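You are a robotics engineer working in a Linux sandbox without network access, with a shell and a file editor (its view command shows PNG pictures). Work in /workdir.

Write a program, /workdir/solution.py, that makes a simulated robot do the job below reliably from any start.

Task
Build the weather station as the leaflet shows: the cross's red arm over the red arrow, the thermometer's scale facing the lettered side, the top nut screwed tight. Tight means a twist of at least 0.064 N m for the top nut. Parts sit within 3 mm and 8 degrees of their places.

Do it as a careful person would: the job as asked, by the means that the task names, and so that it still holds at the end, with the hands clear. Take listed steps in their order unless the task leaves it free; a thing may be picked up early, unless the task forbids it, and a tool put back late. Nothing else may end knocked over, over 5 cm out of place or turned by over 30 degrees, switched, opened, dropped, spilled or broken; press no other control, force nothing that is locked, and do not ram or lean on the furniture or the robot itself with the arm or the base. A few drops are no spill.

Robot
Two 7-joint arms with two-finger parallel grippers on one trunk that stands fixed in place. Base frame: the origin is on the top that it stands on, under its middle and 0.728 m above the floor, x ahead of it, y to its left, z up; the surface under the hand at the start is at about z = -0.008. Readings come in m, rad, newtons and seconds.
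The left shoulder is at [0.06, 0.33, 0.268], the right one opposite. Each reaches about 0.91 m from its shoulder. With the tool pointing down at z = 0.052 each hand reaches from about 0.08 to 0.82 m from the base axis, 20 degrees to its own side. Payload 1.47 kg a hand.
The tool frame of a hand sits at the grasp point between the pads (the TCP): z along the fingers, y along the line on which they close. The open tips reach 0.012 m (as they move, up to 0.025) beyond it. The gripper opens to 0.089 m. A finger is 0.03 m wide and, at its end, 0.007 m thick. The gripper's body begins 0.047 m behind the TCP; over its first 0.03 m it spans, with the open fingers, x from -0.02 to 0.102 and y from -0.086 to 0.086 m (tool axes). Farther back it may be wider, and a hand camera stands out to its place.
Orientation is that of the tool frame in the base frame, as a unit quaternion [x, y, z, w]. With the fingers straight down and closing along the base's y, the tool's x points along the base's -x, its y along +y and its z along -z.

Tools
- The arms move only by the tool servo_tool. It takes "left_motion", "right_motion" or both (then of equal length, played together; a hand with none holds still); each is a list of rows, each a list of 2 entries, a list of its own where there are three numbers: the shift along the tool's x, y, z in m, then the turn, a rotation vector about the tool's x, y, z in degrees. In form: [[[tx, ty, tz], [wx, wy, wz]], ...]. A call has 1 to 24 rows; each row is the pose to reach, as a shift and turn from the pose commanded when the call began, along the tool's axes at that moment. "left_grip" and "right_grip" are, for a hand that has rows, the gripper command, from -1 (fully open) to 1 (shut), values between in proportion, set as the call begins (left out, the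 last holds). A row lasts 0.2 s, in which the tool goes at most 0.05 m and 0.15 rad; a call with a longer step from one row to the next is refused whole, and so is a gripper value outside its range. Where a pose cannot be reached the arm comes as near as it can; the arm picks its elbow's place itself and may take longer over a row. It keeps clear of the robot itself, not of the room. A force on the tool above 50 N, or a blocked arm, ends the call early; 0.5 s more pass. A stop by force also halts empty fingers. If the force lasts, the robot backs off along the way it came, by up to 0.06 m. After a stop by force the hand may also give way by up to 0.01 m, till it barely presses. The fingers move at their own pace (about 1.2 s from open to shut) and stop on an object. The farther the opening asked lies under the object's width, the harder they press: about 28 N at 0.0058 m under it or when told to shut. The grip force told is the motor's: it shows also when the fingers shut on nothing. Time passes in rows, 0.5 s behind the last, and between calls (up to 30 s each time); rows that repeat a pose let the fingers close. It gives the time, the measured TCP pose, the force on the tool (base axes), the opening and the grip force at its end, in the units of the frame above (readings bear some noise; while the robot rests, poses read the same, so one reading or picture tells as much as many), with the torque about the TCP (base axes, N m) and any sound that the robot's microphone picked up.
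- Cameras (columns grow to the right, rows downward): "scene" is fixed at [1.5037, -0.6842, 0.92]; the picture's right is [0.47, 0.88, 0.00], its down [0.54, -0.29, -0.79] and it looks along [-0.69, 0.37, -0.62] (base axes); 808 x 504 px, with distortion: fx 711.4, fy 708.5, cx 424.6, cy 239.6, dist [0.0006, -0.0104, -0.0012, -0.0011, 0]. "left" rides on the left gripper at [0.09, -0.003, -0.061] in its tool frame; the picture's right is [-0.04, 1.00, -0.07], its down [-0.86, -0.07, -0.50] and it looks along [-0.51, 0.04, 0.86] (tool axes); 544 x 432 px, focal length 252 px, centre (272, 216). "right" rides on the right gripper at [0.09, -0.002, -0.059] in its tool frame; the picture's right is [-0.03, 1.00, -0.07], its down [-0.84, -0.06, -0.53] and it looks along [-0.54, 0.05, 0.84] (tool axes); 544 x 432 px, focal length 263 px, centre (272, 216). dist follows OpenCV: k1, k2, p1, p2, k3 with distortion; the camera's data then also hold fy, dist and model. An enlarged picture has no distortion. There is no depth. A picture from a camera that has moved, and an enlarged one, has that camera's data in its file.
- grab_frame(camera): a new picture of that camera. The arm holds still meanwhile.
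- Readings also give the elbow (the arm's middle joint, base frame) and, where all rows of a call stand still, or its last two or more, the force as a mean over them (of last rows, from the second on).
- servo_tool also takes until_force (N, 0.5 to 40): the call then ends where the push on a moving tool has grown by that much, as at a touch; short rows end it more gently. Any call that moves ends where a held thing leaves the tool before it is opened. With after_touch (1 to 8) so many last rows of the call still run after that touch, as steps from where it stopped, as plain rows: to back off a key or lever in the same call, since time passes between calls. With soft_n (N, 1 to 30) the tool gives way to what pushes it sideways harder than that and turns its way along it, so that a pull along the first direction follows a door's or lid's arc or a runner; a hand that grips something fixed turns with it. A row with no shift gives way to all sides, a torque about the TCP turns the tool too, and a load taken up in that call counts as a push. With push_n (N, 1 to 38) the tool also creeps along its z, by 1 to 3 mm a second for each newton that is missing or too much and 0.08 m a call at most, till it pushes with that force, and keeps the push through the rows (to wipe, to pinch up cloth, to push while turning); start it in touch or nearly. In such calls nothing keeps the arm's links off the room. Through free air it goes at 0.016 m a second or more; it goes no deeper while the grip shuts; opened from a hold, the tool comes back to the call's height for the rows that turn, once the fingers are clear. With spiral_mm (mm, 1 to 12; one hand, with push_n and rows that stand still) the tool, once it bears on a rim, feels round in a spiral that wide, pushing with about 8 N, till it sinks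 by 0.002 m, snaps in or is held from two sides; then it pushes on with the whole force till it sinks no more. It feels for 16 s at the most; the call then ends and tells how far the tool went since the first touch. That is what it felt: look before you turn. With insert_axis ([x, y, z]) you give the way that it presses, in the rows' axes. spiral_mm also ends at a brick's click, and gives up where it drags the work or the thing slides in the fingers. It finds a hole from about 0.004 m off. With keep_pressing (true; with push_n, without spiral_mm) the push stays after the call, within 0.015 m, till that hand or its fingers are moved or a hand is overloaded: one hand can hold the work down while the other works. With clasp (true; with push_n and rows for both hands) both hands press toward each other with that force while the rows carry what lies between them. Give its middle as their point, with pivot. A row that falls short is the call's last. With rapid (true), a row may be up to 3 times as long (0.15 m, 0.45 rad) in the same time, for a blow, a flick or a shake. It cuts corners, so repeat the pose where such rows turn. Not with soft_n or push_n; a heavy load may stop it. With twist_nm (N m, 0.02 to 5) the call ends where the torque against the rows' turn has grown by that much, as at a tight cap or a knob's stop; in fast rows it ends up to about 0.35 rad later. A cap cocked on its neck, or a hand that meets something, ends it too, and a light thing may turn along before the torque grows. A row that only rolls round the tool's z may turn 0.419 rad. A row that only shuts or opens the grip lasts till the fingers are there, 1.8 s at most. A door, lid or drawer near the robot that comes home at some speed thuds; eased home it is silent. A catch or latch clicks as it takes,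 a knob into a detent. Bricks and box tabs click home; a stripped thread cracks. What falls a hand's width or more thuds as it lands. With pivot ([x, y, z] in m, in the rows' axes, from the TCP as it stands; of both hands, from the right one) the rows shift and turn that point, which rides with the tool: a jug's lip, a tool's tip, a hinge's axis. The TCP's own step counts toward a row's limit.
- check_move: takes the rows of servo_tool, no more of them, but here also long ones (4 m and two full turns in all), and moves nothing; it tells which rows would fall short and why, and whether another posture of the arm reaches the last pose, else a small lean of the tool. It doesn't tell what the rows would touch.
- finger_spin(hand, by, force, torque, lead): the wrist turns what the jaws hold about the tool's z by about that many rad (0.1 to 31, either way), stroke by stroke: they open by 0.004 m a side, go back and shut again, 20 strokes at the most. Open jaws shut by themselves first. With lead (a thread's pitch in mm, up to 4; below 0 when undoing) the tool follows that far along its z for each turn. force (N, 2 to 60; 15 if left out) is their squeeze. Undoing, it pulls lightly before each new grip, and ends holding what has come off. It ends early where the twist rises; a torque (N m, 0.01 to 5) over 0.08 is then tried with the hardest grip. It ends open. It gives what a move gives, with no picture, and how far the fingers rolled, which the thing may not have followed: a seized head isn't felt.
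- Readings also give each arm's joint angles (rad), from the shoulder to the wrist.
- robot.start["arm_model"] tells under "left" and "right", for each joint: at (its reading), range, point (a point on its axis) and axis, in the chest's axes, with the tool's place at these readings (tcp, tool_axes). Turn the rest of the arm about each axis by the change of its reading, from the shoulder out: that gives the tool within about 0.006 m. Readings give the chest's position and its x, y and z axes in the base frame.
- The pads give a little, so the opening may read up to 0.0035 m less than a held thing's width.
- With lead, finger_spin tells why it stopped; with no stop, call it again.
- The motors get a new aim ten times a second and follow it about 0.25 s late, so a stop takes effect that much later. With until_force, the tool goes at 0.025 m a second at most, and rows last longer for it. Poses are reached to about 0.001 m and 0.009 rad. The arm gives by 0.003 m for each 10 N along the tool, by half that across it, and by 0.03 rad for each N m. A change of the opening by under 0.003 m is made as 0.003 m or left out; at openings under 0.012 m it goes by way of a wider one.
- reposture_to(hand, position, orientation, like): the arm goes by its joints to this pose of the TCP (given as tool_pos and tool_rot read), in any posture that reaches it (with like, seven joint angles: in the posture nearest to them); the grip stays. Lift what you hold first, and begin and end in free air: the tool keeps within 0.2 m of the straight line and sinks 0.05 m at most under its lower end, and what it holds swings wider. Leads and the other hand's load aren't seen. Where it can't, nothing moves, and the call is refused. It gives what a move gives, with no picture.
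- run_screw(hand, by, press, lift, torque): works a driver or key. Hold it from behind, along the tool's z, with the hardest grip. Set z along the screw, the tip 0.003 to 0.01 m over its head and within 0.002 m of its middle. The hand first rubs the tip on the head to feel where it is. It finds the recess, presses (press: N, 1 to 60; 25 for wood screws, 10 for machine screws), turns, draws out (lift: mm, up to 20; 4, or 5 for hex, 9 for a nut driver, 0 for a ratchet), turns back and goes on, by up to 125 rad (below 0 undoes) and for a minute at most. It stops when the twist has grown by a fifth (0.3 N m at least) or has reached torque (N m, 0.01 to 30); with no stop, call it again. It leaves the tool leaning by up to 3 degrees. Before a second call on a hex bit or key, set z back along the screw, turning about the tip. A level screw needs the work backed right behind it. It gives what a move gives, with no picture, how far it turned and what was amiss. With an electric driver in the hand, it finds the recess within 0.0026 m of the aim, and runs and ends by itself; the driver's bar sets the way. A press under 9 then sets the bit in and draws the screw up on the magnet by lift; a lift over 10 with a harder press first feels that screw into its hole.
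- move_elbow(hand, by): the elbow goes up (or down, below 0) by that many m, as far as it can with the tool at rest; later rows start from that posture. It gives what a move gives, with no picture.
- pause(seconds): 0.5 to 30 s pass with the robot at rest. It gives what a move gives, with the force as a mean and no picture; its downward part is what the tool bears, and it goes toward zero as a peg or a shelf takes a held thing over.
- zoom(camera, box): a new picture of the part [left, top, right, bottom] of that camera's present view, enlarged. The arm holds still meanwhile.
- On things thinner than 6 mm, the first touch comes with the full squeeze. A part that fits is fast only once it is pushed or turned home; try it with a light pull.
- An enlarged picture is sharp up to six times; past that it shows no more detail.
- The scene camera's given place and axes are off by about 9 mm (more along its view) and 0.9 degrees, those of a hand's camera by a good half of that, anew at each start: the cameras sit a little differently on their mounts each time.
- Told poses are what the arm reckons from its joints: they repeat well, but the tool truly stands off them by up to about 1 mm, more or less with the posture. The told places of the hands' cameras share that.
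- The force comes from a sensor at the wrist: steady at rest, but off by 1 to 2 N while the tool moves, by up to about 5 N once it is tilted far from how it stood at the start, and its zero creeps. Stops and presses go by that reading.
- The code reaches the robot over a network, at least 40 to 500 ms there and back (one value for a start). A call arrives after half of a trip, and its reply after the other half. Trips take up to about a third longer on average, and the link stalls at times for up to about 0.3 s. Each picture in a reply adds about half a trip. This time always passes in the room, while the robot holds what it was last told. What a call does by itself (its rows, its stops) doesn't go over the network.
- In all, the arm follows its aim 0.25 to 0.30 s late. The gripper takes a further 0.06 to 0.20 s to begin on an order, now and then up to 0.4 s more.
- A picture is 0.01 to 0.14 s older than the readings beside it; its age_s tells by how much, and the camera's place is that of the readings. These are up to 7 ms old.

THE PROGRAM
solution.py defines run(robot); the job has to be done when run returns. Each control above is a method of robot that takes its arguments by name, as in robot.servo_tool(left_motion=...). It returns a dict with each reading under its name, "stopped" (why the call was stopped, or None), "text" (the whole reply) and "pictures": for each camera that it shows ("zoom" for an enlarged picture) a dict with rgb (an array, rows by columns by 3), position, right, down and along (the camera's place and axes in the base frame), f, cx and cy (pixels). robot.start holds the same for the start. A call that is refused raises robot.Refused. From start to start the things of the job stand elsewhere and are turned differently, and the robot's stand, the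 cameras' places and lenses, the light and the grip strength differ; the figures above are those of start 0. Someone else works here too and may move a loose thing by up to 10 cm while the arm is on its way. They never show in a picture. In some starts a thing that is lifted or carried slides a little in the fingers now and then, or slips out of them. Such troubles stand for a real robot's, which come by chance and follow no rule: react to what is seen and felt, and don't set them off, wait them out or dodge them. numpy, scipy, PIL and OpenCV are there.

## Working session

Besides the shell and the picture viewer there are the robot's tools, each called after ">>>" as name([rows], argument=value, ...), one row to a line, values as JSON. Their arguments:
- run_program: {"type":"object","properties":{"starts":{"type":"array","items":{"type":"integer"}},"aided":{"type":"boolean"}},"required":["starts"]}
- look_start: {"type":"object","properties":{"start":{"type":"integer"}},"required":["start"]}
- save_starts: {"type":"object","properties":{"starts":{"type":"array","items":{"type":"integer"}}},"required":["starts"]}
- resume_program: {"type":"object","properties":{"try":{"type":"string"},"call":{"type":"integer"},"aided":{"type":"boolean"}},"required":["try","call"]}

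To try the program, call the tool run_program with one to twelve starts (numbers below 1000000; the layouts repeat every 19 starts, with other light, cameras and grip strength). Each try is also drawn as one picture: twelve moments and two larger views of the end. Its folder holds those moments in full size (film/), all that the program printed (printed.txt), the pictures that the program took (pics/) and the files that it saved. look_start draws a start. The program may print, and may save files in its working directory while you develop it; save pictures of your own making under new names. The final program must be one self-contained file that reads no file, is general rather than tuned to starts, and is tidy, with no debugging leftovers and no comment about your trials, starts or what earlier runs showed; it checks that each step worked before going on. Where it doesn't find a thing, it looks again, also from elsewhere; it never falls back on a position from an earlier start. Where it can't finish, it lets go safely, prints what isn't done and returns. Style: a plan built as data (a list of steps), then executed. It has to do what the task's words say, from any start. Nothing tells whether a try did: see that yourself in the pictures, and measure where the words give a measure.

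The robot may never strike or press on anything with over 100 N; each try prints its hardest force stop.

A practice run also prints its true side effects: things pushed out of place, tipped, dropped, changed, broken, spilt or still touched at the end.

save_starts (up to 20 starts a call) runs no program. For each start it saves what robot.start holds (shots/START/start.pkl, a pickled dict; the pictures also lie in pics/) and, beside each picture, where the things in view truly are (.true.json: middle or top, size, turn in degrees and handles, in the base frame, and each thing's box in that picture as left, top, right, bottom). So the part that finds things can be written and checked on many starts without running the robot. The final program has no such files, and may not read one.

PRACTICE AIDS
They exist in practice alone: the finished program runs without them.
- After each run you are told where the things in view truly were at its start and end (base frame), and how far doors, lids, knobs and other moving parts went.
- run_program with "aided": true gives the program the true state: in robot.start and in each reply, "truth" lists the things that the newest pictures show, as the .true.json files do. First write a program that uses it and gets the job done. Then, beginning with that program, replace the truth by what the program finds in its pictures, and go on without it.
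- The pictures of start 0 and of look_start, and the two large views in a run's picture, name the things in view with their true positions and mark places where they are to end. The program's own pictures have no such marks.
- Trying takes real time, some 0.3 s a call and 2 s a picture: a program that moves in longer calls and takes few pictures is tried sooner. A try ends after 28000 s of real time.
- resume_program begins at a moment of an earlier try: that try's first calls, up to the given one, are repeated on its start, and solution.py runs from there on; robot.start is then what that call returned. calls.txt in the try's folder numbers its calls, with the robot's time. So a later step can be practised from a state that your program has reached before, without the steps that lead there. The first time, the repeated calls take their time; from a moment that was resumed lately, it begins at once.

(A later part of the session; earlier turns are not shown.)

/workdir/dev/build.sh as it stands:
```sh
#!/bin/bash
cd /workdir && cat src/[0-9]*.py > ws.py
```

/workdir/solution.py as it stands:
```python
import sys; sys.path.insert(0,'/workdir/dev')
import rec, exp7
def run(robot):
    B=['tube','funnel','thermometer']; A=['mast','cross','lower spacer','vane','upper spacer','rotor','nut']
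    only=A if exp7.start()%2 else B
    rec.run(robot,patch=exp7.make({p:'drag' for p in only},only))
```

```bash
cd /workdir && cat src/70_eyes.py
```

```text
# ---------------------------------------------------------------------------
# The eyes: taking pictures, and correcting beliefs by them.
# ---------------------------------------------------------------------------

FINE = (3 * MM, 1.5 * MM, 0.8 * MM, 0.6 * MM)


class Eyes:
    def __init__(self, link, site):
        self.link, self.site = link, site
        self.scene = Camera("scene", link.readings["pictures"]["scene"])

    def outlook(self, camera):
        """The camera's whole view as it stands now, but with no new picture."""
        view = View.of(camera.picture, camera)
        for arm in self.site.arms:
            view.limbs.append((gripper_shape(round(arm.opening, 3)), arm.tool))
            if arm.camera is camera:
                view.told = arm.tool @ arm.mount
            else:
                view.limbs.append((Balls(arm.link_balls(arm.joints[None])[0]), np.eye(4)))
        return view

    def zoom(self, whole, low, high):
        box = np.round(np.clip([low, high], 0, whole.size)).astype(int).ravel().tolist()
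        picture = self.link.call("zoom", camera=whole.camera.name, box=box)["pictures"]["zoom"]
        return View.of(picture, whole.camera, whole.limbs)

    def look(self, camera, points, border):
        """A new picture of some points, with a border in metres."""
        whole = self.outlook(camera)
        pixels, margin = whole.project(points), border / whole.grain(points.mean(0))
        low, high = np.clip([pixels.min(0) - margin, pixels.max(0) + margin], 0, whole.size)
        size = whole.size * np.clip(((high - low) / whole.size).max(), 1 / 6, 1)
        low = np.clip((low + high - size) / 2, 0, whole.size - size)
        return self.zoom(whole, low, low + size)

    def panorama(self, camera, tiles):
        """A new picture of the camera's whole view, put together from tiles x tiles enlarged ones."""
        whole = self.outlook(camera)
        wide = replace(whole, rgb=np.zeros((*whole.size[::-1] * tiles, 3), np.uint8),
                       focal=whole.focal * tiles, centre=(whole.centre + 0.5) * tiles - 0.5)
        for cell in np.ndindex(tiles, tiles):
            low = whole.size * cell / tiles
            tile = self.zoom(whole, low - whole.size / 130, low + whole.size * (1 / tiles + 1 / 130))
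            scale = wide.focal / tile.focal
            cv2.warpAffine(tile.rgb, np.column_stack([np.diag(scale), wide.centre - scale * tile.centre]),
                           tuple(wide.size), wide.rgb, cv2.INTER_LINEAR, cv2.BORDER_TRANSPARENT)
            wide.told = tile.told
        return wide

    def calibrate(self, views, shape, camera_spread, base_spread):
        """Corrects the views' camera by the base, which is level. Gives the base's pose.
        The spreads are a shift (m) and a turn (degrees) each."""
        base, bodies = self.site.base, self.site.bodies(self.site.things["base"])
        spread = np.repeat([camera_spread[0], np.radians(camera_spread[1]), base_spread[0], 0, np.radians(base_spread[1])],
                           (3, 3, 3, 2, 1))
        poses = []
        for view in views:
            score, pose = lock_on(BASE, base @ turn(Z, np.arange(-3, 4)), view, bodies, 0.04, 2 * MM)
            if score < 0.3:
                raise Trouble(f"the {view.camera.name} camera does not show the base")
            poses.append(refine(shape, pose, [view], bodies, (0.01, 0.01, 0.01, 1, 1, 1), (8 * MM, 4 * MM, 2 * MM)))

        def place(x, view):
            return view.eye @ inv(view.told @ nudge(x[:6] * spread[:6])) @ base @ nudge(x[6:] * spread[6:])

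        x = fit(shape, views, place, 12, bodies, (2 * MM, 2 * MM, 1.5 * MM, MM), 100, poses) * spread
        camera, base = views[0].camera, base @ nudge(x[6:])
        camera.correction = nudge(x[:6])
        samples = []
        for view in views:
            points = apply(base, BOARD.skin[BOARD.normal[:, 2] > 0.9])
            u, v = np.round(view.project(points[view.shows(points, [(BASE, base)])])).astype(int).T
            samples.append(view.rgb[v, u])
        camera.grey = np.median(np.vstack(samples), axis=0)
        return base

    def track(self, thing, guess, views, span):
        """Follows a loose thing that lies within the span of the guess in the last view.
        It is taken to rest flat on the ground unless it clearly doesn't. Gives (agreement, pose)."""
        shape, view, bodies = thing.shape, views[-1], self.site.bodies(thing)
        turning = thing.kind.period > 0 or 10 < lean(guess) < 170
        guesses = about(apply_one(guess, shape.middle), turn(Z, np.arange(-12, 13, 4) if turning else [0])) @ guess
        locked = lock_on(shape, guesses, view, bodies, min(span, shape.radius), max(shape.radius / 60, 0.6 * MM))[1]
        free = refine(shape, locked, [view], bodies, (0.01, 0.01, 0.004, 3, 3, 5 * turning), FINE[:2])
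        free = refine(shape, free, views, bodies, (0.005, 0.005, 0.005, 6, 6, 3 * turning), FINE)
        found = [(agreement(shape, free, view, bodies) - 0.06, free)]
        holder = self.site.holder(thing)
        whole = thing.kind.packed.shape if holder and norm(origin(holder.pose - free)) < 0.02 else shape
        for pose in (locked, free):
            pose = self.site.laid(whole, levelled(pose, shape.middle, thing.kind.rests), shape.middle, view)
            pose = refine(shape, pose, views, bodies, (0.005, 0.005, 0.0004, *[thing.kind.play] * 2, 3 * turning), FINE)
            found.append((agreement(shape, pose, view, bodies), pose))
        return ranked(found)[0]

    def identify(self, thing, point, views):
        """Finds a thing that may lie or lean any way near the point, in views from several sides.
        Gives (agreement, pose)."""
        shape, bodies = thing.shape, self.site.bodies(thing)
        twins = [other.middle for other in self.site.known(thing) if other.kind is thing.kind]
        grain = max(shape.radius / 36, MM)

        def rate(middle, attitudes, span):
            places = middle + block(*[np.arange(-span, span, grain)] * 3)
            for twin in twins:
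                places = places[norm(places - twin, axis=1) > min(shape.radius, span)]
            scores = 0
            for view in views:
                patch, maps = score_maps(shape, shift(middle) @ attitudes @ shift(-shape.middle), view, [], 1.3 * span, grain)
                pixels = patch.project(places) - patch.project(middle) + maps.shape[1] // 2
                u, v = np.clip(np.round(pixels), 0, maps.shape[1] - 1).astype(int).T
                scores = scores + maps[:, v, u]
            return ranked(zip(scores.max(1), attitudes, places[scores.argmax(1)]))

        found = []
        for rest in thing.kind.rests:
            starts = []
            for _, attitude, middle in rate(point, thing.kind.attitudes(rest, 6), 0.03):
                if all(norm(rotvec_of(attitude.T @ other)) > 0.6 for other, _ in starts):
                    starts.append((attitude, middle))
            for attitude, middle in starts[:2]:
                for step in (14, 14, 8, 8, 4, 4):
                    _, attitude, middle = rate(middle, attitude @ wobbles(step), step * grain)[0]
                pose = refine(shape, shift(middle) @ attitude @ shift(-shape.middle), views, bodies,
                              (0.005, 0.005, 0.005, 8, 8, 8), FINE)
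                score = np.mean([agreement(shape, pose, view, bodies) for view in views])
                points = apply(pose, shape.cloud)
                afloat = abs((points[:, 2] - self.site.ground(points, -3 * MM)).min())
                found.append((score - 0.015 * (lean(pose) > 100) - 0.05 * ramp(afloat, 2 * MM, 9 * MM), score, pose))
        return ranked(found)[0][1:]

    def track_seated(self, thing, seat, view):
        """Follows a part that should be at the height of its seat. Gives (agreement, pose)."""
        shape, bodies = thing.shape, self.site.bodies(thing)
        guesses = seat @ turn(Z, np.arange(-24, 25, 4) if thing.kind.period else [0])
        pose = lock_on(shape, guesses, view, bodies, 0.015, max(shape.radius / 60, 0.6 * MM))[1]
        pose = refine(shape, pose, [view], bodies, (0.003, 0.003, 0.0001, 1, 1, 5 * (thing.kind.period > 0)), FINE)
        return agreement(shape, pose, view, bodies), pose

    def track_load(self, arm, views):
        """Finds how the arm's upright load sits between the pads. It is taken not to have slid unless it clearly has.
        Gives (agreement, pose in the tool's frame)."""
        shape, pinch, view = arm.load.shape, arm.grip.pinch, views[0]
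        tool = view.told @ inv(arm.mount)
        guess = tool @ arm.held
        axes = shift(apply_one(guess, pinch)) @ turn(Z, heading(tool[:3, 1]) - 90)
        up, roll = -tool[:3, 2], 8 * arm.grip.rolls
        widest = roll * max(arm.offers, 1) ** 2
        turned = lock_on(shape, guess @ turn(Z, np.arange(-widest, widest + 1, 2)), view, [], 0.003, 0.5 * MM, up)[1]
        steady = refine(shape, shift(origin(guess - turned)) @ turned, views, [], (0.002, 0.001, 0, 0.1, 0.3, roll),
                        FINE[1:], axes, [turned] * len(views))
        found = [(agreement(shape, steady, view, []), steady)]
        drops, swings = block(np.arange(-24, 7, 3) * MM, range(-20, 21, 4)).T
        guesses = shift(np.outer(drops, up)) @ axes @ turn(Y, swings) @ inv(axes) @ guess
        for _, pose in ranked(slide(shape, guesses, view, [], 0.015, 0.6 * MM, up))[:3]:
            pose = refine(shape, pose, views, [], (0.002, 0.001, 0.002, 0.1, 2, roll), FINE, axes)
            sideways = abs(apply_one(inv(axes) @ pose, pinch)[0])
            found.append((agreement(shape, pose, view, []) - 0.04 - 0.06 * ramp(sideways, MM, 3 * MM), pose))
        score, pose = ranked(found)[0]
        return score, inv(tool) @ pose

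    def track_base(self, view):
        """Follows the base and what is built on it, which can slide a little on the board. Gives the agreement."""
        base, bodies = self.site.base, self.site.bodies(self.site.things["base"])
        pose = lock_on(BASE, base @ turn(Z, np.arange(-4, 5)), view, bodies, 0.03, 2 * MM)[1]
        pose = refine(BASE, pose, [view], bodies, (0.005, 0.005, 0, 0, 0, 2), FINE[:3])
        score = agreement(BASE, pose, view, bodies)
        if score > SEEN and norm(apply(pose - base, BASE.corners), axis=1).max() > 2 * MM:
            self.site.move_base(pose)
        return score

    def track_socket(self, thing, views, arm):
        """Corrects the pose of the base, or of a thing that stands in it with a little play, past the arm's load."""
        play = 0.1 if thing.name == "base" else 1
        spread = (0.001, 0.001, 0.0004, play, play, 3 * play * (thing.kind.period > 0))
        views = [replace(view, limbs=[*view.limbs, (arm.load.shape, view.told @ inv(arm.mount) @ arm.held)])
                 for view in views]
        return refine(thing.shape, thing.pose, views, self.site.bodies(thing, arm.load), spread, (5 * MM, *FINE), thing.pose)

    def read_scale(self, thermometer, view):
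        """Turns the belief about the upright thermometer so that its scale is on its -y, with the bulb near its foot.
        Gives the side that the view shows: "scale", "back" or None."""
        pose, bodies = thermometer.pose, self.site.bodies(thermometer)
        score, locked = lock_on(THERMOMETER, pose @ turn(Z, (0, 180)), view, bodies, 0.008, 0.7 * MM)
        seen_at = shift(origin(locked - pose)) @ pose
        facing = unit(apply_one(inv(pose), origin(view.eye)) - THERMOMETER.middle)[1]
        face = block(range(-10, 11), [4 * np.sign(facing)], range(21, 76)) * MM
        face = face[view.shows(apply(seen_at, face), bodies)]
        if score < SEEN or abs(facing) < 0.25 or len(face) < 600:
            return None
        u, v = np.round(view.project(apply(seen_at, face))).astype(int).T
        tinted = view.hsv[v, u, 1] > 0.56
        if 0.33 < tinted.mean() < 0.67:
            return None
        side = "scale" if tinted.mean() < 0.5 else "back"
        if (side == "scale") == (facing > 0):
            pose = pose @ turn(Z, 180)
        bulb, top = (tinted[abs(face[:, 2] - z * MM) < 5 * MM] for z in (25.5, 64.5))
        if side == "scale" and len(bulb) >= len(top) > 100 and top.mean() > bulb.mean() + 0.12:
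            pose = pose @ about(THERMOMETER.middle, turn(Y, 180))
        thermometer.pose = pose
        return side
```

```bash
cd /workdir && cat src/80_builder.py
```

```text
# ---------------------------------------------------------------------------
# The builder: carries out the plan, and checks each step.
# ---------------------------------------------------------------------------

ATTEMPTS = 18   # at one step
OFFERS = 3      # of a part to its socket with one hold
PECKS = 14
SPOTS = block(*[np.arange(-4.5, 4.6, 0.25) * MM] * 2, [0])     # where a socket may truly lie, from where it is seen
HITS = ramp(cdist(SPOTS, SPOTS), 0.9 * MM, 0.1 * MM)           # how likely an aim at one spot finds it at another


class Builder:
    def __init__(self, robot):
        self.link = Link(robot)
        self.arms = [Arm(self.link, side) for side in ("left", "right")]
        self.site = Site(self.arms)
        self.eyes = Eyes(self.link, self.site)
        self.things = self.site.things
        self.first_view = None

    # Moving about.

    def travel(self, arm, goal, *onward):
        """Takes the tool to the goal, in a posture that also suits the poses that come after it."""
        path = self.site.route(arm, goal)
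        if path is None:
            raise Trouble(f"there is no clear way for the {arm.side} arm")
        arm.swivel_to(self.site.swivel_for(arm, [*path, *onward]))
        arm.follow(path)
        if arm.load:
            arm.load.pose = arm.tool @ arm.held

    def park(self, arm):
        if norm(origin(arm.tool) - origin(arm.rest)) > 0.02:
            self.travel(arm, arm.rest)
            arm.swivel_to(REST_SWIVEL)

    def employ(self, arm):
        """Gives the site to this arm, whose camera is calibrated on the base the first time.
        All beliefs move to where this arm reckons them. Gives that move."""
        for other in self.arms:
            if other is not arm:
                self.park(other)
        if arm.board is None:
            views = []
            for tool in self.site.varied_lookouts(arm, origin(self.site.base), 4, axes_of):
                self.travel(arm, tool)
                views.append(self.eyes.look(arm.camera, self.things["base"].corners, 0.03))
            base = self.eyes.calibrate(views, BASE, (0.005, 0.5), (0.02, 2))
            arm.board = base @ inv(self.site.base) @ self.things["board"].pose
        scene, move = self.eyes.outlook(self.eyes.scene), self.site.rebase(arm.board)
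        scene.camera.correction = inv(scene.told) @ move @ scene.eye
        return move

    def nearest_arm(self, point):
        return min(self.arms, key=lambda arm: arm.reluctance(point))

    # Finding things.

    def survey(self):
        """Lifts the arms out of the way and finds the base, the leaflet and all parts."""
        if self.site.base is None:
            for arm in self.arms:
                arm.glide(shift(Z * max(0.34 - origin(arm.tool)[2], 0)) @ arm.tool)
            for arm in self.arms:
                arm.reposture(arm.rest, REST_SWIVEL)
            self.first_view = self.find_site()
        for thing in list(self.things.values()):
            if thing.pose is None:
                self.find(thing, views=[self.first_view])

    def find_site(self):
        """Finds the base, and all that is plain to see round it. Gives the view that showed them."""
        for camera in (self.eyes.scene, *[arm.camera for arm in self.arms]):
            view = self.eyes.panorama(camera, 3)
            found = self.site.search(self.things["base"], view, np.array([0.45, 0, 0]), 0.7)
            if found and found[0][0] > SEEN:
                break
        else:
            raise Trouble("the base is not in sight")
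        self.things["base"].pose = self.things["board"].pose = levelled(found[0][1])
        self.site.rebase(self.eyes.calibrate([view], BASE + BOARD, (0.009, 0.9), (0.02, 2)))
        for thing in list(self.things.values()):
            if thing.pose is None and not thing.shape.clear:
                for score, pose in self.site.search(thing, view, self.site.centre, 0.65)[:1]:
                    if score > (SEEN if thing.name in FIXTURES else SURE) and lean(pose) < 10:
                        self.site.note(thing, pose)
        return view

    def sweep(self, near):
        """New views of the site: from the scene camera with the arms away, then from the hands."""
        for arm in self.arms:
            self.park(arm)
        yield self.eyes.panorama(self.eyes.scene, 3)
        spots = apply(self.site.base, block((-0.3, 0, 0.3), (-0.08, 0.14), [-BASE_HEIGHT]))
        for spot in [near, *sorted(spots, key=lambda spot: norm(spot - near))]:
            arm = self.nearest_arm(spot)
            self.employ(arm)
            for tool in self.site.varied_lookouts(arm, spot, 2, origin):
                self.travel(arm, tool)
                yield self.eyes.panorama(arm.camera, 2)

    def likely_points(self, thing, views):
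        """Where the thing's middle may be, going by the given views and then by new ones."""
        near = self.site.centre if thing.lost_at is None else np.append(thing.lost_at[:2], self.site.centre[2])
        for view in itertools.chain(views, self.sweep(near)):
            found = ranked((score - 0.3 * max(norm(origin(pose) - near), 0.1), inv(view.eye) @ pose)
                           for score, pose in self.site.search(thing, view, self.site.centre, 0.65))
            for _, relative in found[:3]:
                yield apply_one(view.eye @ relative, thing.shape.middle)

    def find(self, thing, hints=(), views=()):
        """Seeks a thing at the hinted points and then in pictures, until a look from all sides bears it out."""
        board, tried, found = self.things["board"], [], []
        for count, point in enumerate(itertools.chain(hints, self.likely_points(thing, views)), 1):
            if all(norm(point - other) > 0.015 for other in tried):
                tried.append(point)
                score, pose = self.examine(thing, point)
                found.append((score, inv(board.pose) @ pose))
            if ranked(found)[0][0] > thing.shape.typical - 0.02 * min(count, len(found) + 2) or len(found) == 12:
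                break
        if not found or ranked(found)[0][0] < SEEN:
            raise Trouble(f"the {thing.name} is nowhere to be seen")
        self.site.note(thing, board.pose @ ranked(found)[0][1])

    def close_views(self, thing, point, count):
        """New views of a point from several sides."""
        arm = self.nearest_arm(point)
        point = apply_one(self.employ(arm), point)
        for tool in self.site.varied_lookouts(arm, point, count, origin):
            self.travel(arm, tool)
            yield point, self.eyes.look(arm.camera, point[None], thing.shape.radius + 0.03)

    def examine(self, thing, point):
        points, views = zip(*self.close_views(thing, point, 3))
        return self.eyes.identify(thing, points[0], views)

    def look_round(self, arm, thing):
        """Corrects the poses of a thing's neighbours, as far as the hand's camera sees them."""
        for other in self.site.neighbours(thing):
            score, pose = self.eyes.track(other, other.pose, [self.eyes.look(arm.camera, other.corners, 0.02)], 0.008)
            if score > SEEN:
                other.pose = pose

    def inspect(self, thing):
        """Makes sure of a thing and its neighbours by a close look."""
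        arm = self.nearest_arm(thing.middle)
        self.employ(arm)
        self.travel(arm, self.site.best_lookout(arm, thing))
        self.sight(arm, thing, [], 0.025)
        self.look_round(arm, thing)

    def sight(self, arm, thing, views, span):
        """Adds a close view of a loose thing to the views and corrects its pose."""
        views.append(self.eyes.look(arm.camera, thing.corners, span + 0.005))
        score, pose = self.eyes.track(thing, thing.pose, views, span)
        if score < SEEN:
            thing.lose()
            raise Trouble(f"the {thing.name} was not where it had been")
        thing.pose = pose

    def find_scale(self, thermometer):
        """Makes out which way round the upright thermometer stands."""
        sides = [self.eyes.read_scale(thermometer, self.eyes.look(self.eyes.scene, thermometer.corners, 0.02))]
        views = self.close_views(thermometer, thermometer.middle, 4)
        while "scale" not in sides and len(sides) <= 4:
            sides.append(self.eyes.read_scale(thermometer, next(views)[1]))
        if not any(sides):
            thermometer.lose()
            raise Trouble("the thermometer's scale is not to be made out")

    # Taking things up and setting them down.

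    def grasp(self, thing, transfer):
        """Takes hold of a thing as planned, looking at it twice on the way."""
        arm, grip, grasp, opening = transfer.arm, transfer.grip, transfer.grasp, transfer.opening
        self.employ(arm)
        arm.set_opening(opening)
        self.travel(arm, thing.pose @ grasp @ shift(-STANDOFF * Z), thing.pose @ grasp)
        self.look_round(arm, thing)
        thing.poor_grasps.append(thing.pose @ grasp)
        views = []
        for span, back in ((0.02, 0.035), (0.004, 0.012)):
            self.sight(arm, thing, views, span)
            if not np.isfinite(self.site.pick_effort(arm, thing, grasp[None], opening)[0]):
                raise Trouble(f"the {thing.name} has to be taken another way")
            arm.approach(thing.pose @ grasp @ shift(-max(back, (grip.depth + 12) * MM) * Z))
        arm.approach(thing.pose @ grasp)
        arm.set_opening(grip.opening(-grip.squeeze))
        if not arm.holds(grip):
            arm.set_opening(opening)
            thing.lose()
            raise Trouble(f"the jaws did not close on the {thing.name}")
        thing.poor_grasps.pop()
        arm.load, arm.grip, arm.held, arm.offers = thing, grip, inv(grasp), 0

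    def lift(self, arm):
        arm.glide(shift(self.site.way_out(arm.load) * Z) @ arm.tool, 0.008)

    def let_go(self, arm):
        thing, arm.load = arm.load, None
        thing.pose = arm.tool @ arm.held
        arm.set_opening(arm.grip.opening(LET_GO))
        return thing

    def release(self, arm, rise):
        self.let_go(arm)
        arm.glide(shift(rise * Z) @ arm.tool, 0.012)

    def set_down(self, arm):
        """Leaves the load on a free place. What may tip or roll, or would not fit, has to be looked at anew."""
        thing = arm.load
        for tool in self.site.ways_down(arm):
            if self.site.route(arm, shift(0.05 * Z) @ tool) is not None:
                break
        else:
            raise Trouble(f"there is nowhere to set the {thing.name} down")
        self.travel(arm, shift(0.05 * Z) @ tool, tool)
        if thing.kind.holder and lean(goal := tool @ arm.held) < 1:
            self.weigh_up(arm, [])
            tool = goal @ inv(arm.held)
            arm.glide(shift(0.04 * Z) @ tool, 0.01)
        arm.feel(shift(-5 * MM * Z) @ tool, 3)
        self.release(arm, 0.05)
        if arm.offers > OFFERS or lean(thing.pose) > 8 and thing.name != "thermometer":
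            thing.lose()

    def drag(self, thing):
        """Draws a thing that the jaws cannot get round toward free space, under the shut finger tips."""
        for arm in sorted(self.arms, key=lambda arm: arm.reluctance(thing.middle)):
            if way := self.site.plan_drag(arm, thing):
                break
        else:
            raise Trouble(f"no arm can get at the {thing.name}")
        start, end = self.employ(arm) @ way
        above = shift(6 * MM * Z) @ start
        arm.set_opening(0)
        self.travel(arm, above @ shift(-STANDOFF * Z), start, end)
        arm.approach(above)
        thing.lose()
        arm.feel(shift(-5 * MM * Z) @ start, 2, MM)
        arm.servo(arm.line(shift(origin(end - start)) @ arm.tool, 3 * MM), push_n=3)
        arm.glide(shift(0.01 * Z) @ arm.tool @ shift(-0.05 * Z), 0.01)

    def locate(self, step):
        """Makes sure that it is known where and how the step's part lies."""
        thing = self.things[step.part]
        if thing.pose is None:
            hints = [thing.lost_at, apply_one(self.site.ways_in(step)[0][0], thing.shape.middle * Z)]
            if norm((hints[0] - hints[1])[:2]) > 0.03:
                hints = hints[:int(hints[0][2] - self.site.centre[2] < thing.shape.radius)]
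            self.find(thing, hints)
        if thing.name == "thermometer" and abs(thing.pose[2, 2]) > 0.9:
            self.find_scale(thing)

    def fetch(self, step):
        """Gets hold of the step's part with a hand that can fit it, by way of other places if need be."""
        thing = self.things[step.part]
        for attempt in range(6):
            if transfer := self.site.plan_fitting(step):
                self.grasp(thing, transfer)
                return transfer.arm
            if attempt == 0:
                self.inspect(thing)
            elif transfer := self.site.plan_relay(thing):
                self.grasp(thing, transfer)
                self.lift(transfer.arm)
                self.set_down(transfer.arm)
            elif self.site.daring:
                self.drag(thing)
            else:
                break
            self.locate(step)
        raise Trouble(f"no arm can bring the {thing.name} to its place")

    # Fitting things.

    def choose_way_in(self, arm, step):
        """The seat, and the height above it to let go at, that suit the present grasp best."""
        seats, lifts, costs = self.site.ways_in(step)
        goals = shift(np.outer(lifts, Z)) @ seats
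        costs = costs + self.site.put_effort(arm, arm.load, arm.grip, inv(arm.held), goals, step.way + HOVER)
        costs += 0.004 * abs(arm.to_polar(goals @ inv(arm.held))[:, 3] - arm.to_polar(arm.tool)[3])
        askew = step.screwed and tilt(arm.held) > 5
        if askew or arm.grip.spare or arm.offers > OFFERS or not np.isfinite(costs.min()):
            self.set_down(arm)
            raise Trouble(f"the {step.part} has to be taken anew")
        return seats[costs.argmin()], lifts[costs.argmin()]

    def weigh_up(self, arm, views):
        """Measures how the upright load sits in the fingers."""
        arm.check_load()
        score, held = self.eyes.track_load(arm, [self.eyes.look(arm.camera, arm.load.corners, 0.012), *views])
        if score < GLIMPSED and self.site.daring < 1:
            arm.offers = OFFERS
            raise Trouble(f"it is not clear how the {arm.load.name} sits in the fingers")
        before, arm.held = arm.held, held
        if norm(apply(held - before, [0 * Z, 0.05 * Z]), axis=1).max() > 6 * MM:
            raise Trouble(f"the {arm.load.name} has moved in the fingers")

    def find_base(self):
        base = self.things["base"]
        for view in self.sweep(origin(base.pose)):
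            for score, pose in self.site.search(base, view, self.site.centre, 0.2)[:1]:
                if score > SEEN:
                    return self.site.move_base(levelled(pose))
        raise Trouble("the base is not in sight")

    def aim(self, arm, step):
        """Holds the part to either side of its socket and measures both. Gives its seat and where to let go."""
        thing, socket = arm.load, self.things[step.onto]
        arm.offers += 1
        seat, lift = self.choose_way_in(arm, step)
        believed = socket.pose
        hovers = shift((step.way + HOVER) * Z) @ seat @ inv(arm.held) @ shift(np.outer((0.02, -0.02, 0), Y))
        roomy = np.isfinite(self.site.put_effort(arm, thing, arm.grip, np.eye(4), hovers, 0)) | (False, False, True)
        first, *others = hovers[roomy][:2]
        self.travel(arm, first, seat @ inv(arm.held))
        if self.eyes.track_base(self.eyes.look(arm.camera, self.things["base"].corners, 0.04)) < SEEN and arm.offers == 1:
            self.find_base()
            raise Trouble("the base had to be sought")

        def look():
            marks = [origin(seat), apply_one(seat, step.way * Z), origin(arm.tool @ arm.held)]
            return self.eyes.look(arm.camera, np.array(marks), 0.03)

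        views = [look()]
        self.weigh_up(arm, views)
        for tool in others:
            arm.glide(tool, 0.01)
            views.append(look())
        move = self.eyes.track_socket(socket, views, arm) @ inv(believed)
        return move @ seat @ turn(Z, 0 if step.onto == "base" else -heading(move[:3, 0])), lift

    def insert(self, arm, step):
        """Lowers the part to its seat. Where it catches, it is lifted a little and tried at the next likeliest spot."""
        seat, lift = self.aim(arm, step)
        enough = step.way + 3 * MM if step.screwed else max(step.free_way, lift + 2 * MM)
        end = step.way - 4 * MM if step.screwed else lift or -4 * MM

        def tool(spot, height):
            return seat @ shift(spot + height * Z) @ inv(arm.held)

        arm.glide(tool(0 * Z, step.way + HOVER - 5 * MM), 0.01)
        sight = unit(origin(inv(arm.held) @ arm.mount) * (1, 1, 0))     # along it, the camera judges least well
        odds = (1 + (norm(SPOTS - 0.35 * np.outer(SPOTS @ sight, sight), axis=1) / MM) ** 2) ** -2.5
        height = step.way + 6 * MM
        for _ in range(PECKS * arm.offers):
            spot = SPOTS[np.argmax(HITS @ odds)]
            arm.glide(tool(spot, height + 2 * MM), 0.008)
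            if not arm.feel(tool(spot, max(end, step.free_way - 2 * MM)), 2.5, 0.7 * MM):
                arm.feel(tool(spot, end), 3.5)
            foot = origin(inv(seat) @ arm.tool @ arm.held)
            spot, height = foot * (1, 1, 0), foot[2]
            arm.check_load()
            if height < enough:
                return seat
            odds *= 0.15 + ramp(norm(SPOTS - spot, axis=1) - step.play(height), -0.4 * MM, 0.2 * MM)
            arm.servo([tool(spot, height + 2 * MM)])
        raise Trouble(f"the {step.part} did not go home")

    def screw_tight(self, arm, seat):
        """Spins the nut down its thread until it is tight. A nut that sticks high up is backed off."""
        for _ in range(5):
            stopped = self.link.call("finger_spin", hand=arm.side, by=25, torque=NUT_TORQUE, lead=THREAD_PITCH)["stopped"]
            if stopped:
                break
        if origin(inv(seat) @ arm.tool @ arm.held)[2] > 4 * MM:
            self.link.call("finger_spin", hand=arm.side, by=-25, lead=-THREAD_PITCH)
            raise Trouble("the nut did not run down its thread")
        if "torque asked for" not in (stopped or ""):
            raise Trouble("the nut did not come tight")

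    def check(self, arm, step, seat):
        """Looks whether the part sits where it should."""
        thing = self.things[step.part]
        view = self.eyes.look(arm.camera, apply(seat, thing.shape.corners), 0.025)
        score, thing.pose = self.eyes.track_seated(thing, seat, view)
        if score < SEEN or not self.site.in_place(step):
            thing.lose()
            raise Trouble(f"the {thing.name} does not seem to sit in its place")
        self.locate(step)
        if not self.site.in_place(step):
            raise Trouble(f"the {thing.name} is the wrong way round")

    def carry_out(self, step):
        thing = self.things[step.part]
        arm, seat = next((arm for arm in self.arms if arm.load), None), None
        if arm is None:
            self.locate(step)
            if self.site.in_place(step) and not step.screwed:
                return
            arm = self.fetch(step)
            seat = self.site.ways_in(step)[0][0]
            if not step.screwed or norm(origin(seat) - origin(thing.pose)) > step.way + 2 * MM:
                seat = None
                self.lift(arm)
        if seat is None:
            seat = self.insert(arm, step)
        if step.screwed:
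            self.screw_tight(arm, seat)
        self.release(arm, (apply_one(seat, (step.way + HOVER) * Z) - origin(arm.tool @ arm.held))[2])
        self.check(arm, step, seat)

    def recover(self):
        """Notes what the hands have lost in a trouble, and draws them clear."""
        for arm in self.arms:
            if arm.load and not arm.holds(arm.grip):
                self.let_go(arm).lose()
            rise = min(origin(self.site.base)[2] + 0.2 - origin(arm.tool)[2], 0.13) if self.site.base is not None else 0
            if rise > 0.01:
                arm.servo(arm.line(shift(rise * Z) @ arm.tool, 0.01))

    def persist(self, task, *arguments):
        for attempt in range(ATTEMPTS):
            self.site.daring = ramp(attempt, 1, 4)
            try:
                if attempt:
                    self.recover()
                task(*arguments)
                return True
            except Trouble as trouble:
                print(f"Trouble: {trouble}")
        return False

    def stand_clear(self):
        for arm in self.arms:
            if arm.load:
                self.set_down(arm)
            self.park(arm)

    def build(self):
        if self.persist(self.survey):
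            for step in PLAN:
                if not self.persist(self.carry_out, step):
                    self.persist(self.recover)
                    break
                self.things[step.part].fitted = True
                print(f"The {step.part} is in its place.")
            self.persist(self.stand_clear)
        undone = [step.part for step in PLAN if not self.things[step.part].fitted]
        print(f"Not fitted: {', '.join(undone)}." if undone else "The weather station is built.")


def run(robot):
    Builder(robot).build()
```

```bash
cd /workdir && bash dev/build.sh && cp ws.py solution.py && python3 -c "import ast;ast.parse(open('solution.py').read())" && cat dev/wrapper.py && cat dev/id2.py && cat dev/ed.py && cat dev/py
```

```text
import sys; sys.path.insert(0,'/workdir/dev')
import rec
def run(robot): rec.run(robot)
"""id2.py RUNGLOB REGEX [all]: rerun the identify calls of recorded runs with the current code"""
from st import *
import glob,os
def extract(run):
    f=f'/workdir/runs/{run}/ident.pkl'
    if not os.path.exists(f):
        Rr=rec.records('/workdir/runs/'+run); S=sorted(int(x[-8:-4]) for x in glob.glob(f'/workdir/runs/{run}/state_*.pkl')); C=[]
        for l in open(f'/workdir/runs/{run}/out.txt'):
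            m=re.match(r'\[ *(\d+) .*identify (.*?) (\d\.\d\d) \((.*?)\)',l)
            if not m or not S: continue
            n=int(m[1]); z=[i for i in range(n+1) if Rr[i][0]=='zoom'][-3:]; cur={}; reads=[]
            for i in range(n+1):
                if not isinstance(Rr[i][2],str): cur.update(Rr[i][2])
                if i in z: reads.append(dict(cur))
            C.append(dict(n=n,name=m[2],score=float(m[3]),point=np.array(m[4].split(),float)*MM,reads=reads,cam=Rr[z[0]][1]['camera'],state=max([s for s in S if s<=n] or S[:1]),last=S[-1]))
        pickle.dump(C,open(f,'wb'))
    return pickle.load(open(f,'rb'))
def setup(run,c):
    b=load(run,c['state']); last=pickle.load(open(f'/workdir/runs/{run}/state_{c["last"]:04d}.pkl','rb')); arm=[a for a in b.arms if a.side==c['cam']][0]
    arm.camera.correction,arm.camera.grey=last['cams'][c['cam']]; b.site.rebase(last['arms'][c['cam']][0]); V=[]
    for r in c['reads']:
        r=rec.unpack(r); b.link.readings.update(r); V.append(View.of(r['pictures']['zoom'],arm.camera,b.eyes.outlook(arm.camera).limbs))
    T=[t for r in c['reads'] for t in r['truth'] if t['name']==TN[c['name']]]
    return b,b.things[c['name']],V,min(T,key=lambda t:norm(c['point']-t['centre'])) if T else None
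if __name__=='__main__':
  for d in sorted(g for p in sys.argv[1].split(',') for g in glob.glob('/workdir/runs/'+p)):
    run=d.split('/')[-1]; o=[]; t0=time.time()
    for c in extract(run):
        if not re.search(sys.argv[2],c['name']): continue
        b,th,V,t=setup(run,c); near=t and norm(c['point']-t['centre'])<.06
        if not near and len(sys.argv)<4: continue
        s,p=b.eyes.identify(th,c['point'],V)
        o.append(f"{c['n']}{c['name'][:3]} {c['score']*100:.0f}>{s*100:.0f}"+(f" e{norm(apply_one(p,th.shape.middle)-t['centre'])*1e3:.0f} l{lean(p)-t['tilt']:.0f}" if near else 'X'))
    if o: print(run,' | '.join(o),f'{(time.time()-t0)/len(o):.0f}s',flush=True)
def sub(path,a,b):
    path='/workdir/src/'+[f for f in __import__('os').listdir('/workdir/src') if path in f][0] if '/' not in path else path
    s=open(path).read(); assert s.count(a)==1,(path,a,s.count(a)); open(path,'w').write(s.replace(a,b))
def between(path,a,b,new):
    path='/workdir/src/'+[f for f in __import__('os').listdir('/workdir/src') if path in f][0]
    s=open(path).read(); assert s.count(a)==1,(a,s.count(a)); i=s.index(a); j=s.index(b,i+1) if b else len(s); open(path,'w').write(s[:i]+new+s[j:])
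#!/bin/bash
cd /workdir/dev; PYTHONPATH=/workdir/dev:$PYTHONPATH exec python "$@"
```

>>> run_program(starts=[399,400,402])

```text
start 399: the program ran to its end; ended at 1670 s after 819 calls; force stops 0; side effects: none; picture: runs/028_start399/film.png
truly, at the start (base frame, m): mast middle [0.3, -0.055, 0.08], turned -178.0 degrees; direction cross middle [0.16, -0.079, 0.009], turned -135.0 degrees; spacer middle [0.447, -0.205, 0.009], turned 130.0 degrees; wind vane middle [0.27, -0.307, 0.014], turned 173.0 degrees; spacer middle [0.697, -0.17, 0.009], turned -159.0 degrees; wind cup rotor middle [0.897, -0.17, 0.015], turned -44.0 degrees; rain tube middle [0.599, 0.026, 0.038], turned 50.0 degrees; rain funnel middle [0.769, -0.042, 0.016], turned 95.0 degrees; thermometer middle [0.689, 0.009, 0.05], turned -169.0 degrees; top nut middle [0.751, 0.063, 0.009], turned -95.0 degrees; leaflet middle [0.48, 0.171, 0.125], turned 9.0 degrees; weather station base middle [0.512, -0.111, 0.015], turned 9.0 degrees; grey work board middle [0.515, -0.131, 0.006], turned 9.0 degrees
truly, at the end (base frame, m): mast middle [0.512, -0.111, 0.086], turned -173.0 degrees; direction cross middle [0.512, -0.111, 0.079], turned 7.0 degrees; spacer middle [0.512, -0.111, 0.127], turned 132.0 degrees; wind vane middle [0.512, -0.112, 0.116], turned -157.0 degrees; spacer middle [0.512, -0.112, 0.095], turned -150.0 degrees; wind cup rotor middle [0.517, -0.097, 0.149], turned 71.0 degrees; rain tube middle [0.409, -0.128, 0.048], turned -122.0 degrees; rain funnel middle [0.409, -0.128, 0.091], turned 167.0 degrees; thermometer middle [0.616, -0.094, 0.056], turned 9.0 degrees; top nut middle [0.512, -0.111, 0.16], turned -68.0 degrees; toy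 crane crank middle [0.443, 0.617, 0.17], turned to -0.0 degrees (shut 0.0, open 720.0); toy crane jib middle [0.457, 0.579, 0.137], turned to 0.0 degrees (shut 0.0, open 90.0)
truly, parts that move: toy crane crank turns from 0 (shut) to 720 (open) degrees: -0 at the start, -0 to -0 on the way, -0 at the end; toy crane jib turns from 0 (shut) to 90 (open) degrees: 0 at the start, 0 to 0 on the way, 0 at the end
The mast is in its place.
The cross is in its place.
The lower spacer is in its place.
The vane is in its place.
The upper spacer is in its place.
Trouble: the rotor did not go home
The rotor is in its place.
The nut is in its place.
The tube is in its place.
Trouble: the funnel did not go home
Trouble: the funnel did not go home
Trouble: the funnel did not go home
Trouble: the funnel has to be taken anew
The funnel is in its place.
Trouble: the thermometer has to be taken another way
Trouble: there is no clear way for the left arm
The thermometer is in its place.
The weather station is built.

start 400: the program ran to its end; ended at 1020 s after 373 calls; force stops 0; side effects: none; picture: runs/028_start400/film.png
truly, at the start (base frame, m): mast middle [0.4, -0.563, 0.081], turned -100.0 degrees; direction cross middle [0.376, -0.703, 0.01], turned -112.0 degrees; spacer middle [0.501, -0.54, 0.01], turned 14.0 degrees; wind vane middle [0.63, -0.64, 0.015], turned 67.0 degrees; spacer middle [0.648, -0.301, 0.01], turned 79.0 degrees; wind cup rotor middle [0.674, 0.008, 0.016], turned -10.0 degrees; rain tube middle [0.452, 0.084, 0.031], turned -63.0 degrees; rain funnel middle [0.438, -0.022, 0.018], turned 75.0 degrees; thermometer middle [0.418, -0.169, 0.051], turned -93.0 degrees; top nut middle [0.654, -0.118, 0.01], turned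 -143.0 degrees; leaflet middle [0.229, -0.285, 0.126], turned 85.0 degrees; weather station base middle [0.499, -0.368, 0.016], turned 87.0 degrees; grey work board middle [0.519, -0.369, 0.008], turned 87.0 degrees; orange t-shirt middle [0.314, 0.233, 0.004], its own corners (two of the hem, then the upper outer ends) [[0.292, 0.344, 0.007], [0.367, 0.339, 0.001], [0.382, 0.26, 0.002], [0.253, 0.265, 0.004]], the middle of its top edge [0.315, 0.344, 0.002], 28% lying open
truly, at the end (base frame, m): mast middle [0.499, -0.368, 0.087], turned -4.0 degrees; direction cross middle [0.499, -0.368, 0.08], turned 86.0 degrees; spacer middle [0.499, -0.368, 0.128], turned 39.0 degrees; wind vane middle [0.5, -0.367, 0.117], turned 92.0 degrees; spacer middle [0.499, -0.368, 0.096], turned 72.0 degrees; wind cup rotor middle [0.508, -0.378, 0.15], turned -50.0 degrees; rain tube middle [0.494, -0.473, 0.05], turned -171.0 degrees; rain funnel middle [0.494, -0.473, 0.093], turned 11.0 degrees; thermometer middle [0.504, -0.263, 0.057], turned 87.0 degrees; top nut middle [0.499, -0.368, 0.161], turned -169.0 degrees; leaflet middle [0.229, -0.285, 0.126], turned 85.0 degrees
The mast is in its place.
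Trouble: the right arm did not get through: stopped in row 21 (right hand): the held thing left the tool; the commanded pose is now the measured one
The cross is in its place.
The lower spacer is in its place.
The vane is in its place.
The upper spacer is in its place.
The rotor is in its place.
The nut is in its place.
Trouble: the right arm did not get through: stopped in row 17 (right hand): the held thing left the tool; the commanded pose is now the measured one
The tube is in its place.
The funnel is in its place.
The thermometer is in its place.
The weather station is built.

start 402: the program ran to its end; ended at 1197 s after 618 calls; force stops 0; side effects: none; picture: runs/028_start402/film.png
truly, at the start (base frame, m): mast middle [0.371, -0.204, 0.086], turned 178.0 degrees; direction cross middle [0.312, -0.372, 0.015], turned -133.0 degrees; spacer middle [0.402, -0.161, 0.015], turned 122.0 degrees; wind vane middle [0.549, -0.426, 0.02], turned -34.0 degrees; spacer middle [0.338, 0.25, 0.006], turned 129.0 degrees; wind cup rotor middle [0.685, 0.347, 0.02], turned -18.0 degrees; rain tube middle [0.438, 0.121, 0.044], turned -79.0 degrees; rain funnel middle [0.619, 0.182, 0.022], turned -42.0 degrees; thermometer middle [0.438, 0.185, 0.056], turned -100.0 degrees; top nut middle [0.571, 0.414, 0.006], turned -115.0 degrees; leaflet middle [0.197, -0.021, 0.13], turned 88.0 degrees; weather station base middle [0.494, -0.022, 0.021], turned 80.0 degrees; grey work board middle [0.513, -0.026, 0.012], turned 80.0 degrees
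truly, at the end (base frame, m): mast middle [0.494, -0.022, 0.092], turned 79.0 degrees; direction cross middle [0.494, -0.022, 0.085], turned 80.0 degrees; spacer middle [0.493, -0.022, 0.1], turned 134.0 degrees; wind vane middle [0.494, -0.022, 0.121], turned 10.0 degrees; spacer middle [0.494, -0.022, 0.132], turned 103.0 degrees; wind cup rotor middle [0.502, -0.034, 0.154], turned -57.0 degrees; rain tube middle [0.477, -0.126, 0.054], turned -104.0 degrees; rain funnel middle [0.477, -0.126, 0.097], turned -69.0 degrees; thermometer middle [0.512, 0.081, 0.062], turned 80.0 degrees; top nut middle [0.494, -0.022, 0.166], turned -175.0 degrees; orange t-shirt middle [0.385, 0.597, 0.008], its own corners (two of the hem, then the upper outer ends) [[0.376, 0.71, 0.011], [0.45, 0.696, 0.005], [0.455, 0.615, 0.007], [0.327, 0.636, 0.008]], the middle of its top edge [0.399, 0.707, 0.007], 28% lying open
The mast is in its place.
The cross is in its place.
The lower spacer is in its place.
The vane is in its place.
The upper spacer is in its place.
The rotor is in its place.
The nut is in its place.
The tube is in its place.
Trouble: the funnel did not go home
Trouble: the funnel did not go home
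Trouble: the funnel did not go home
Trouble: the funnel has to be taken anew
The funnel is in its place.
The thermometer is in its place.
The weather station is built.
```

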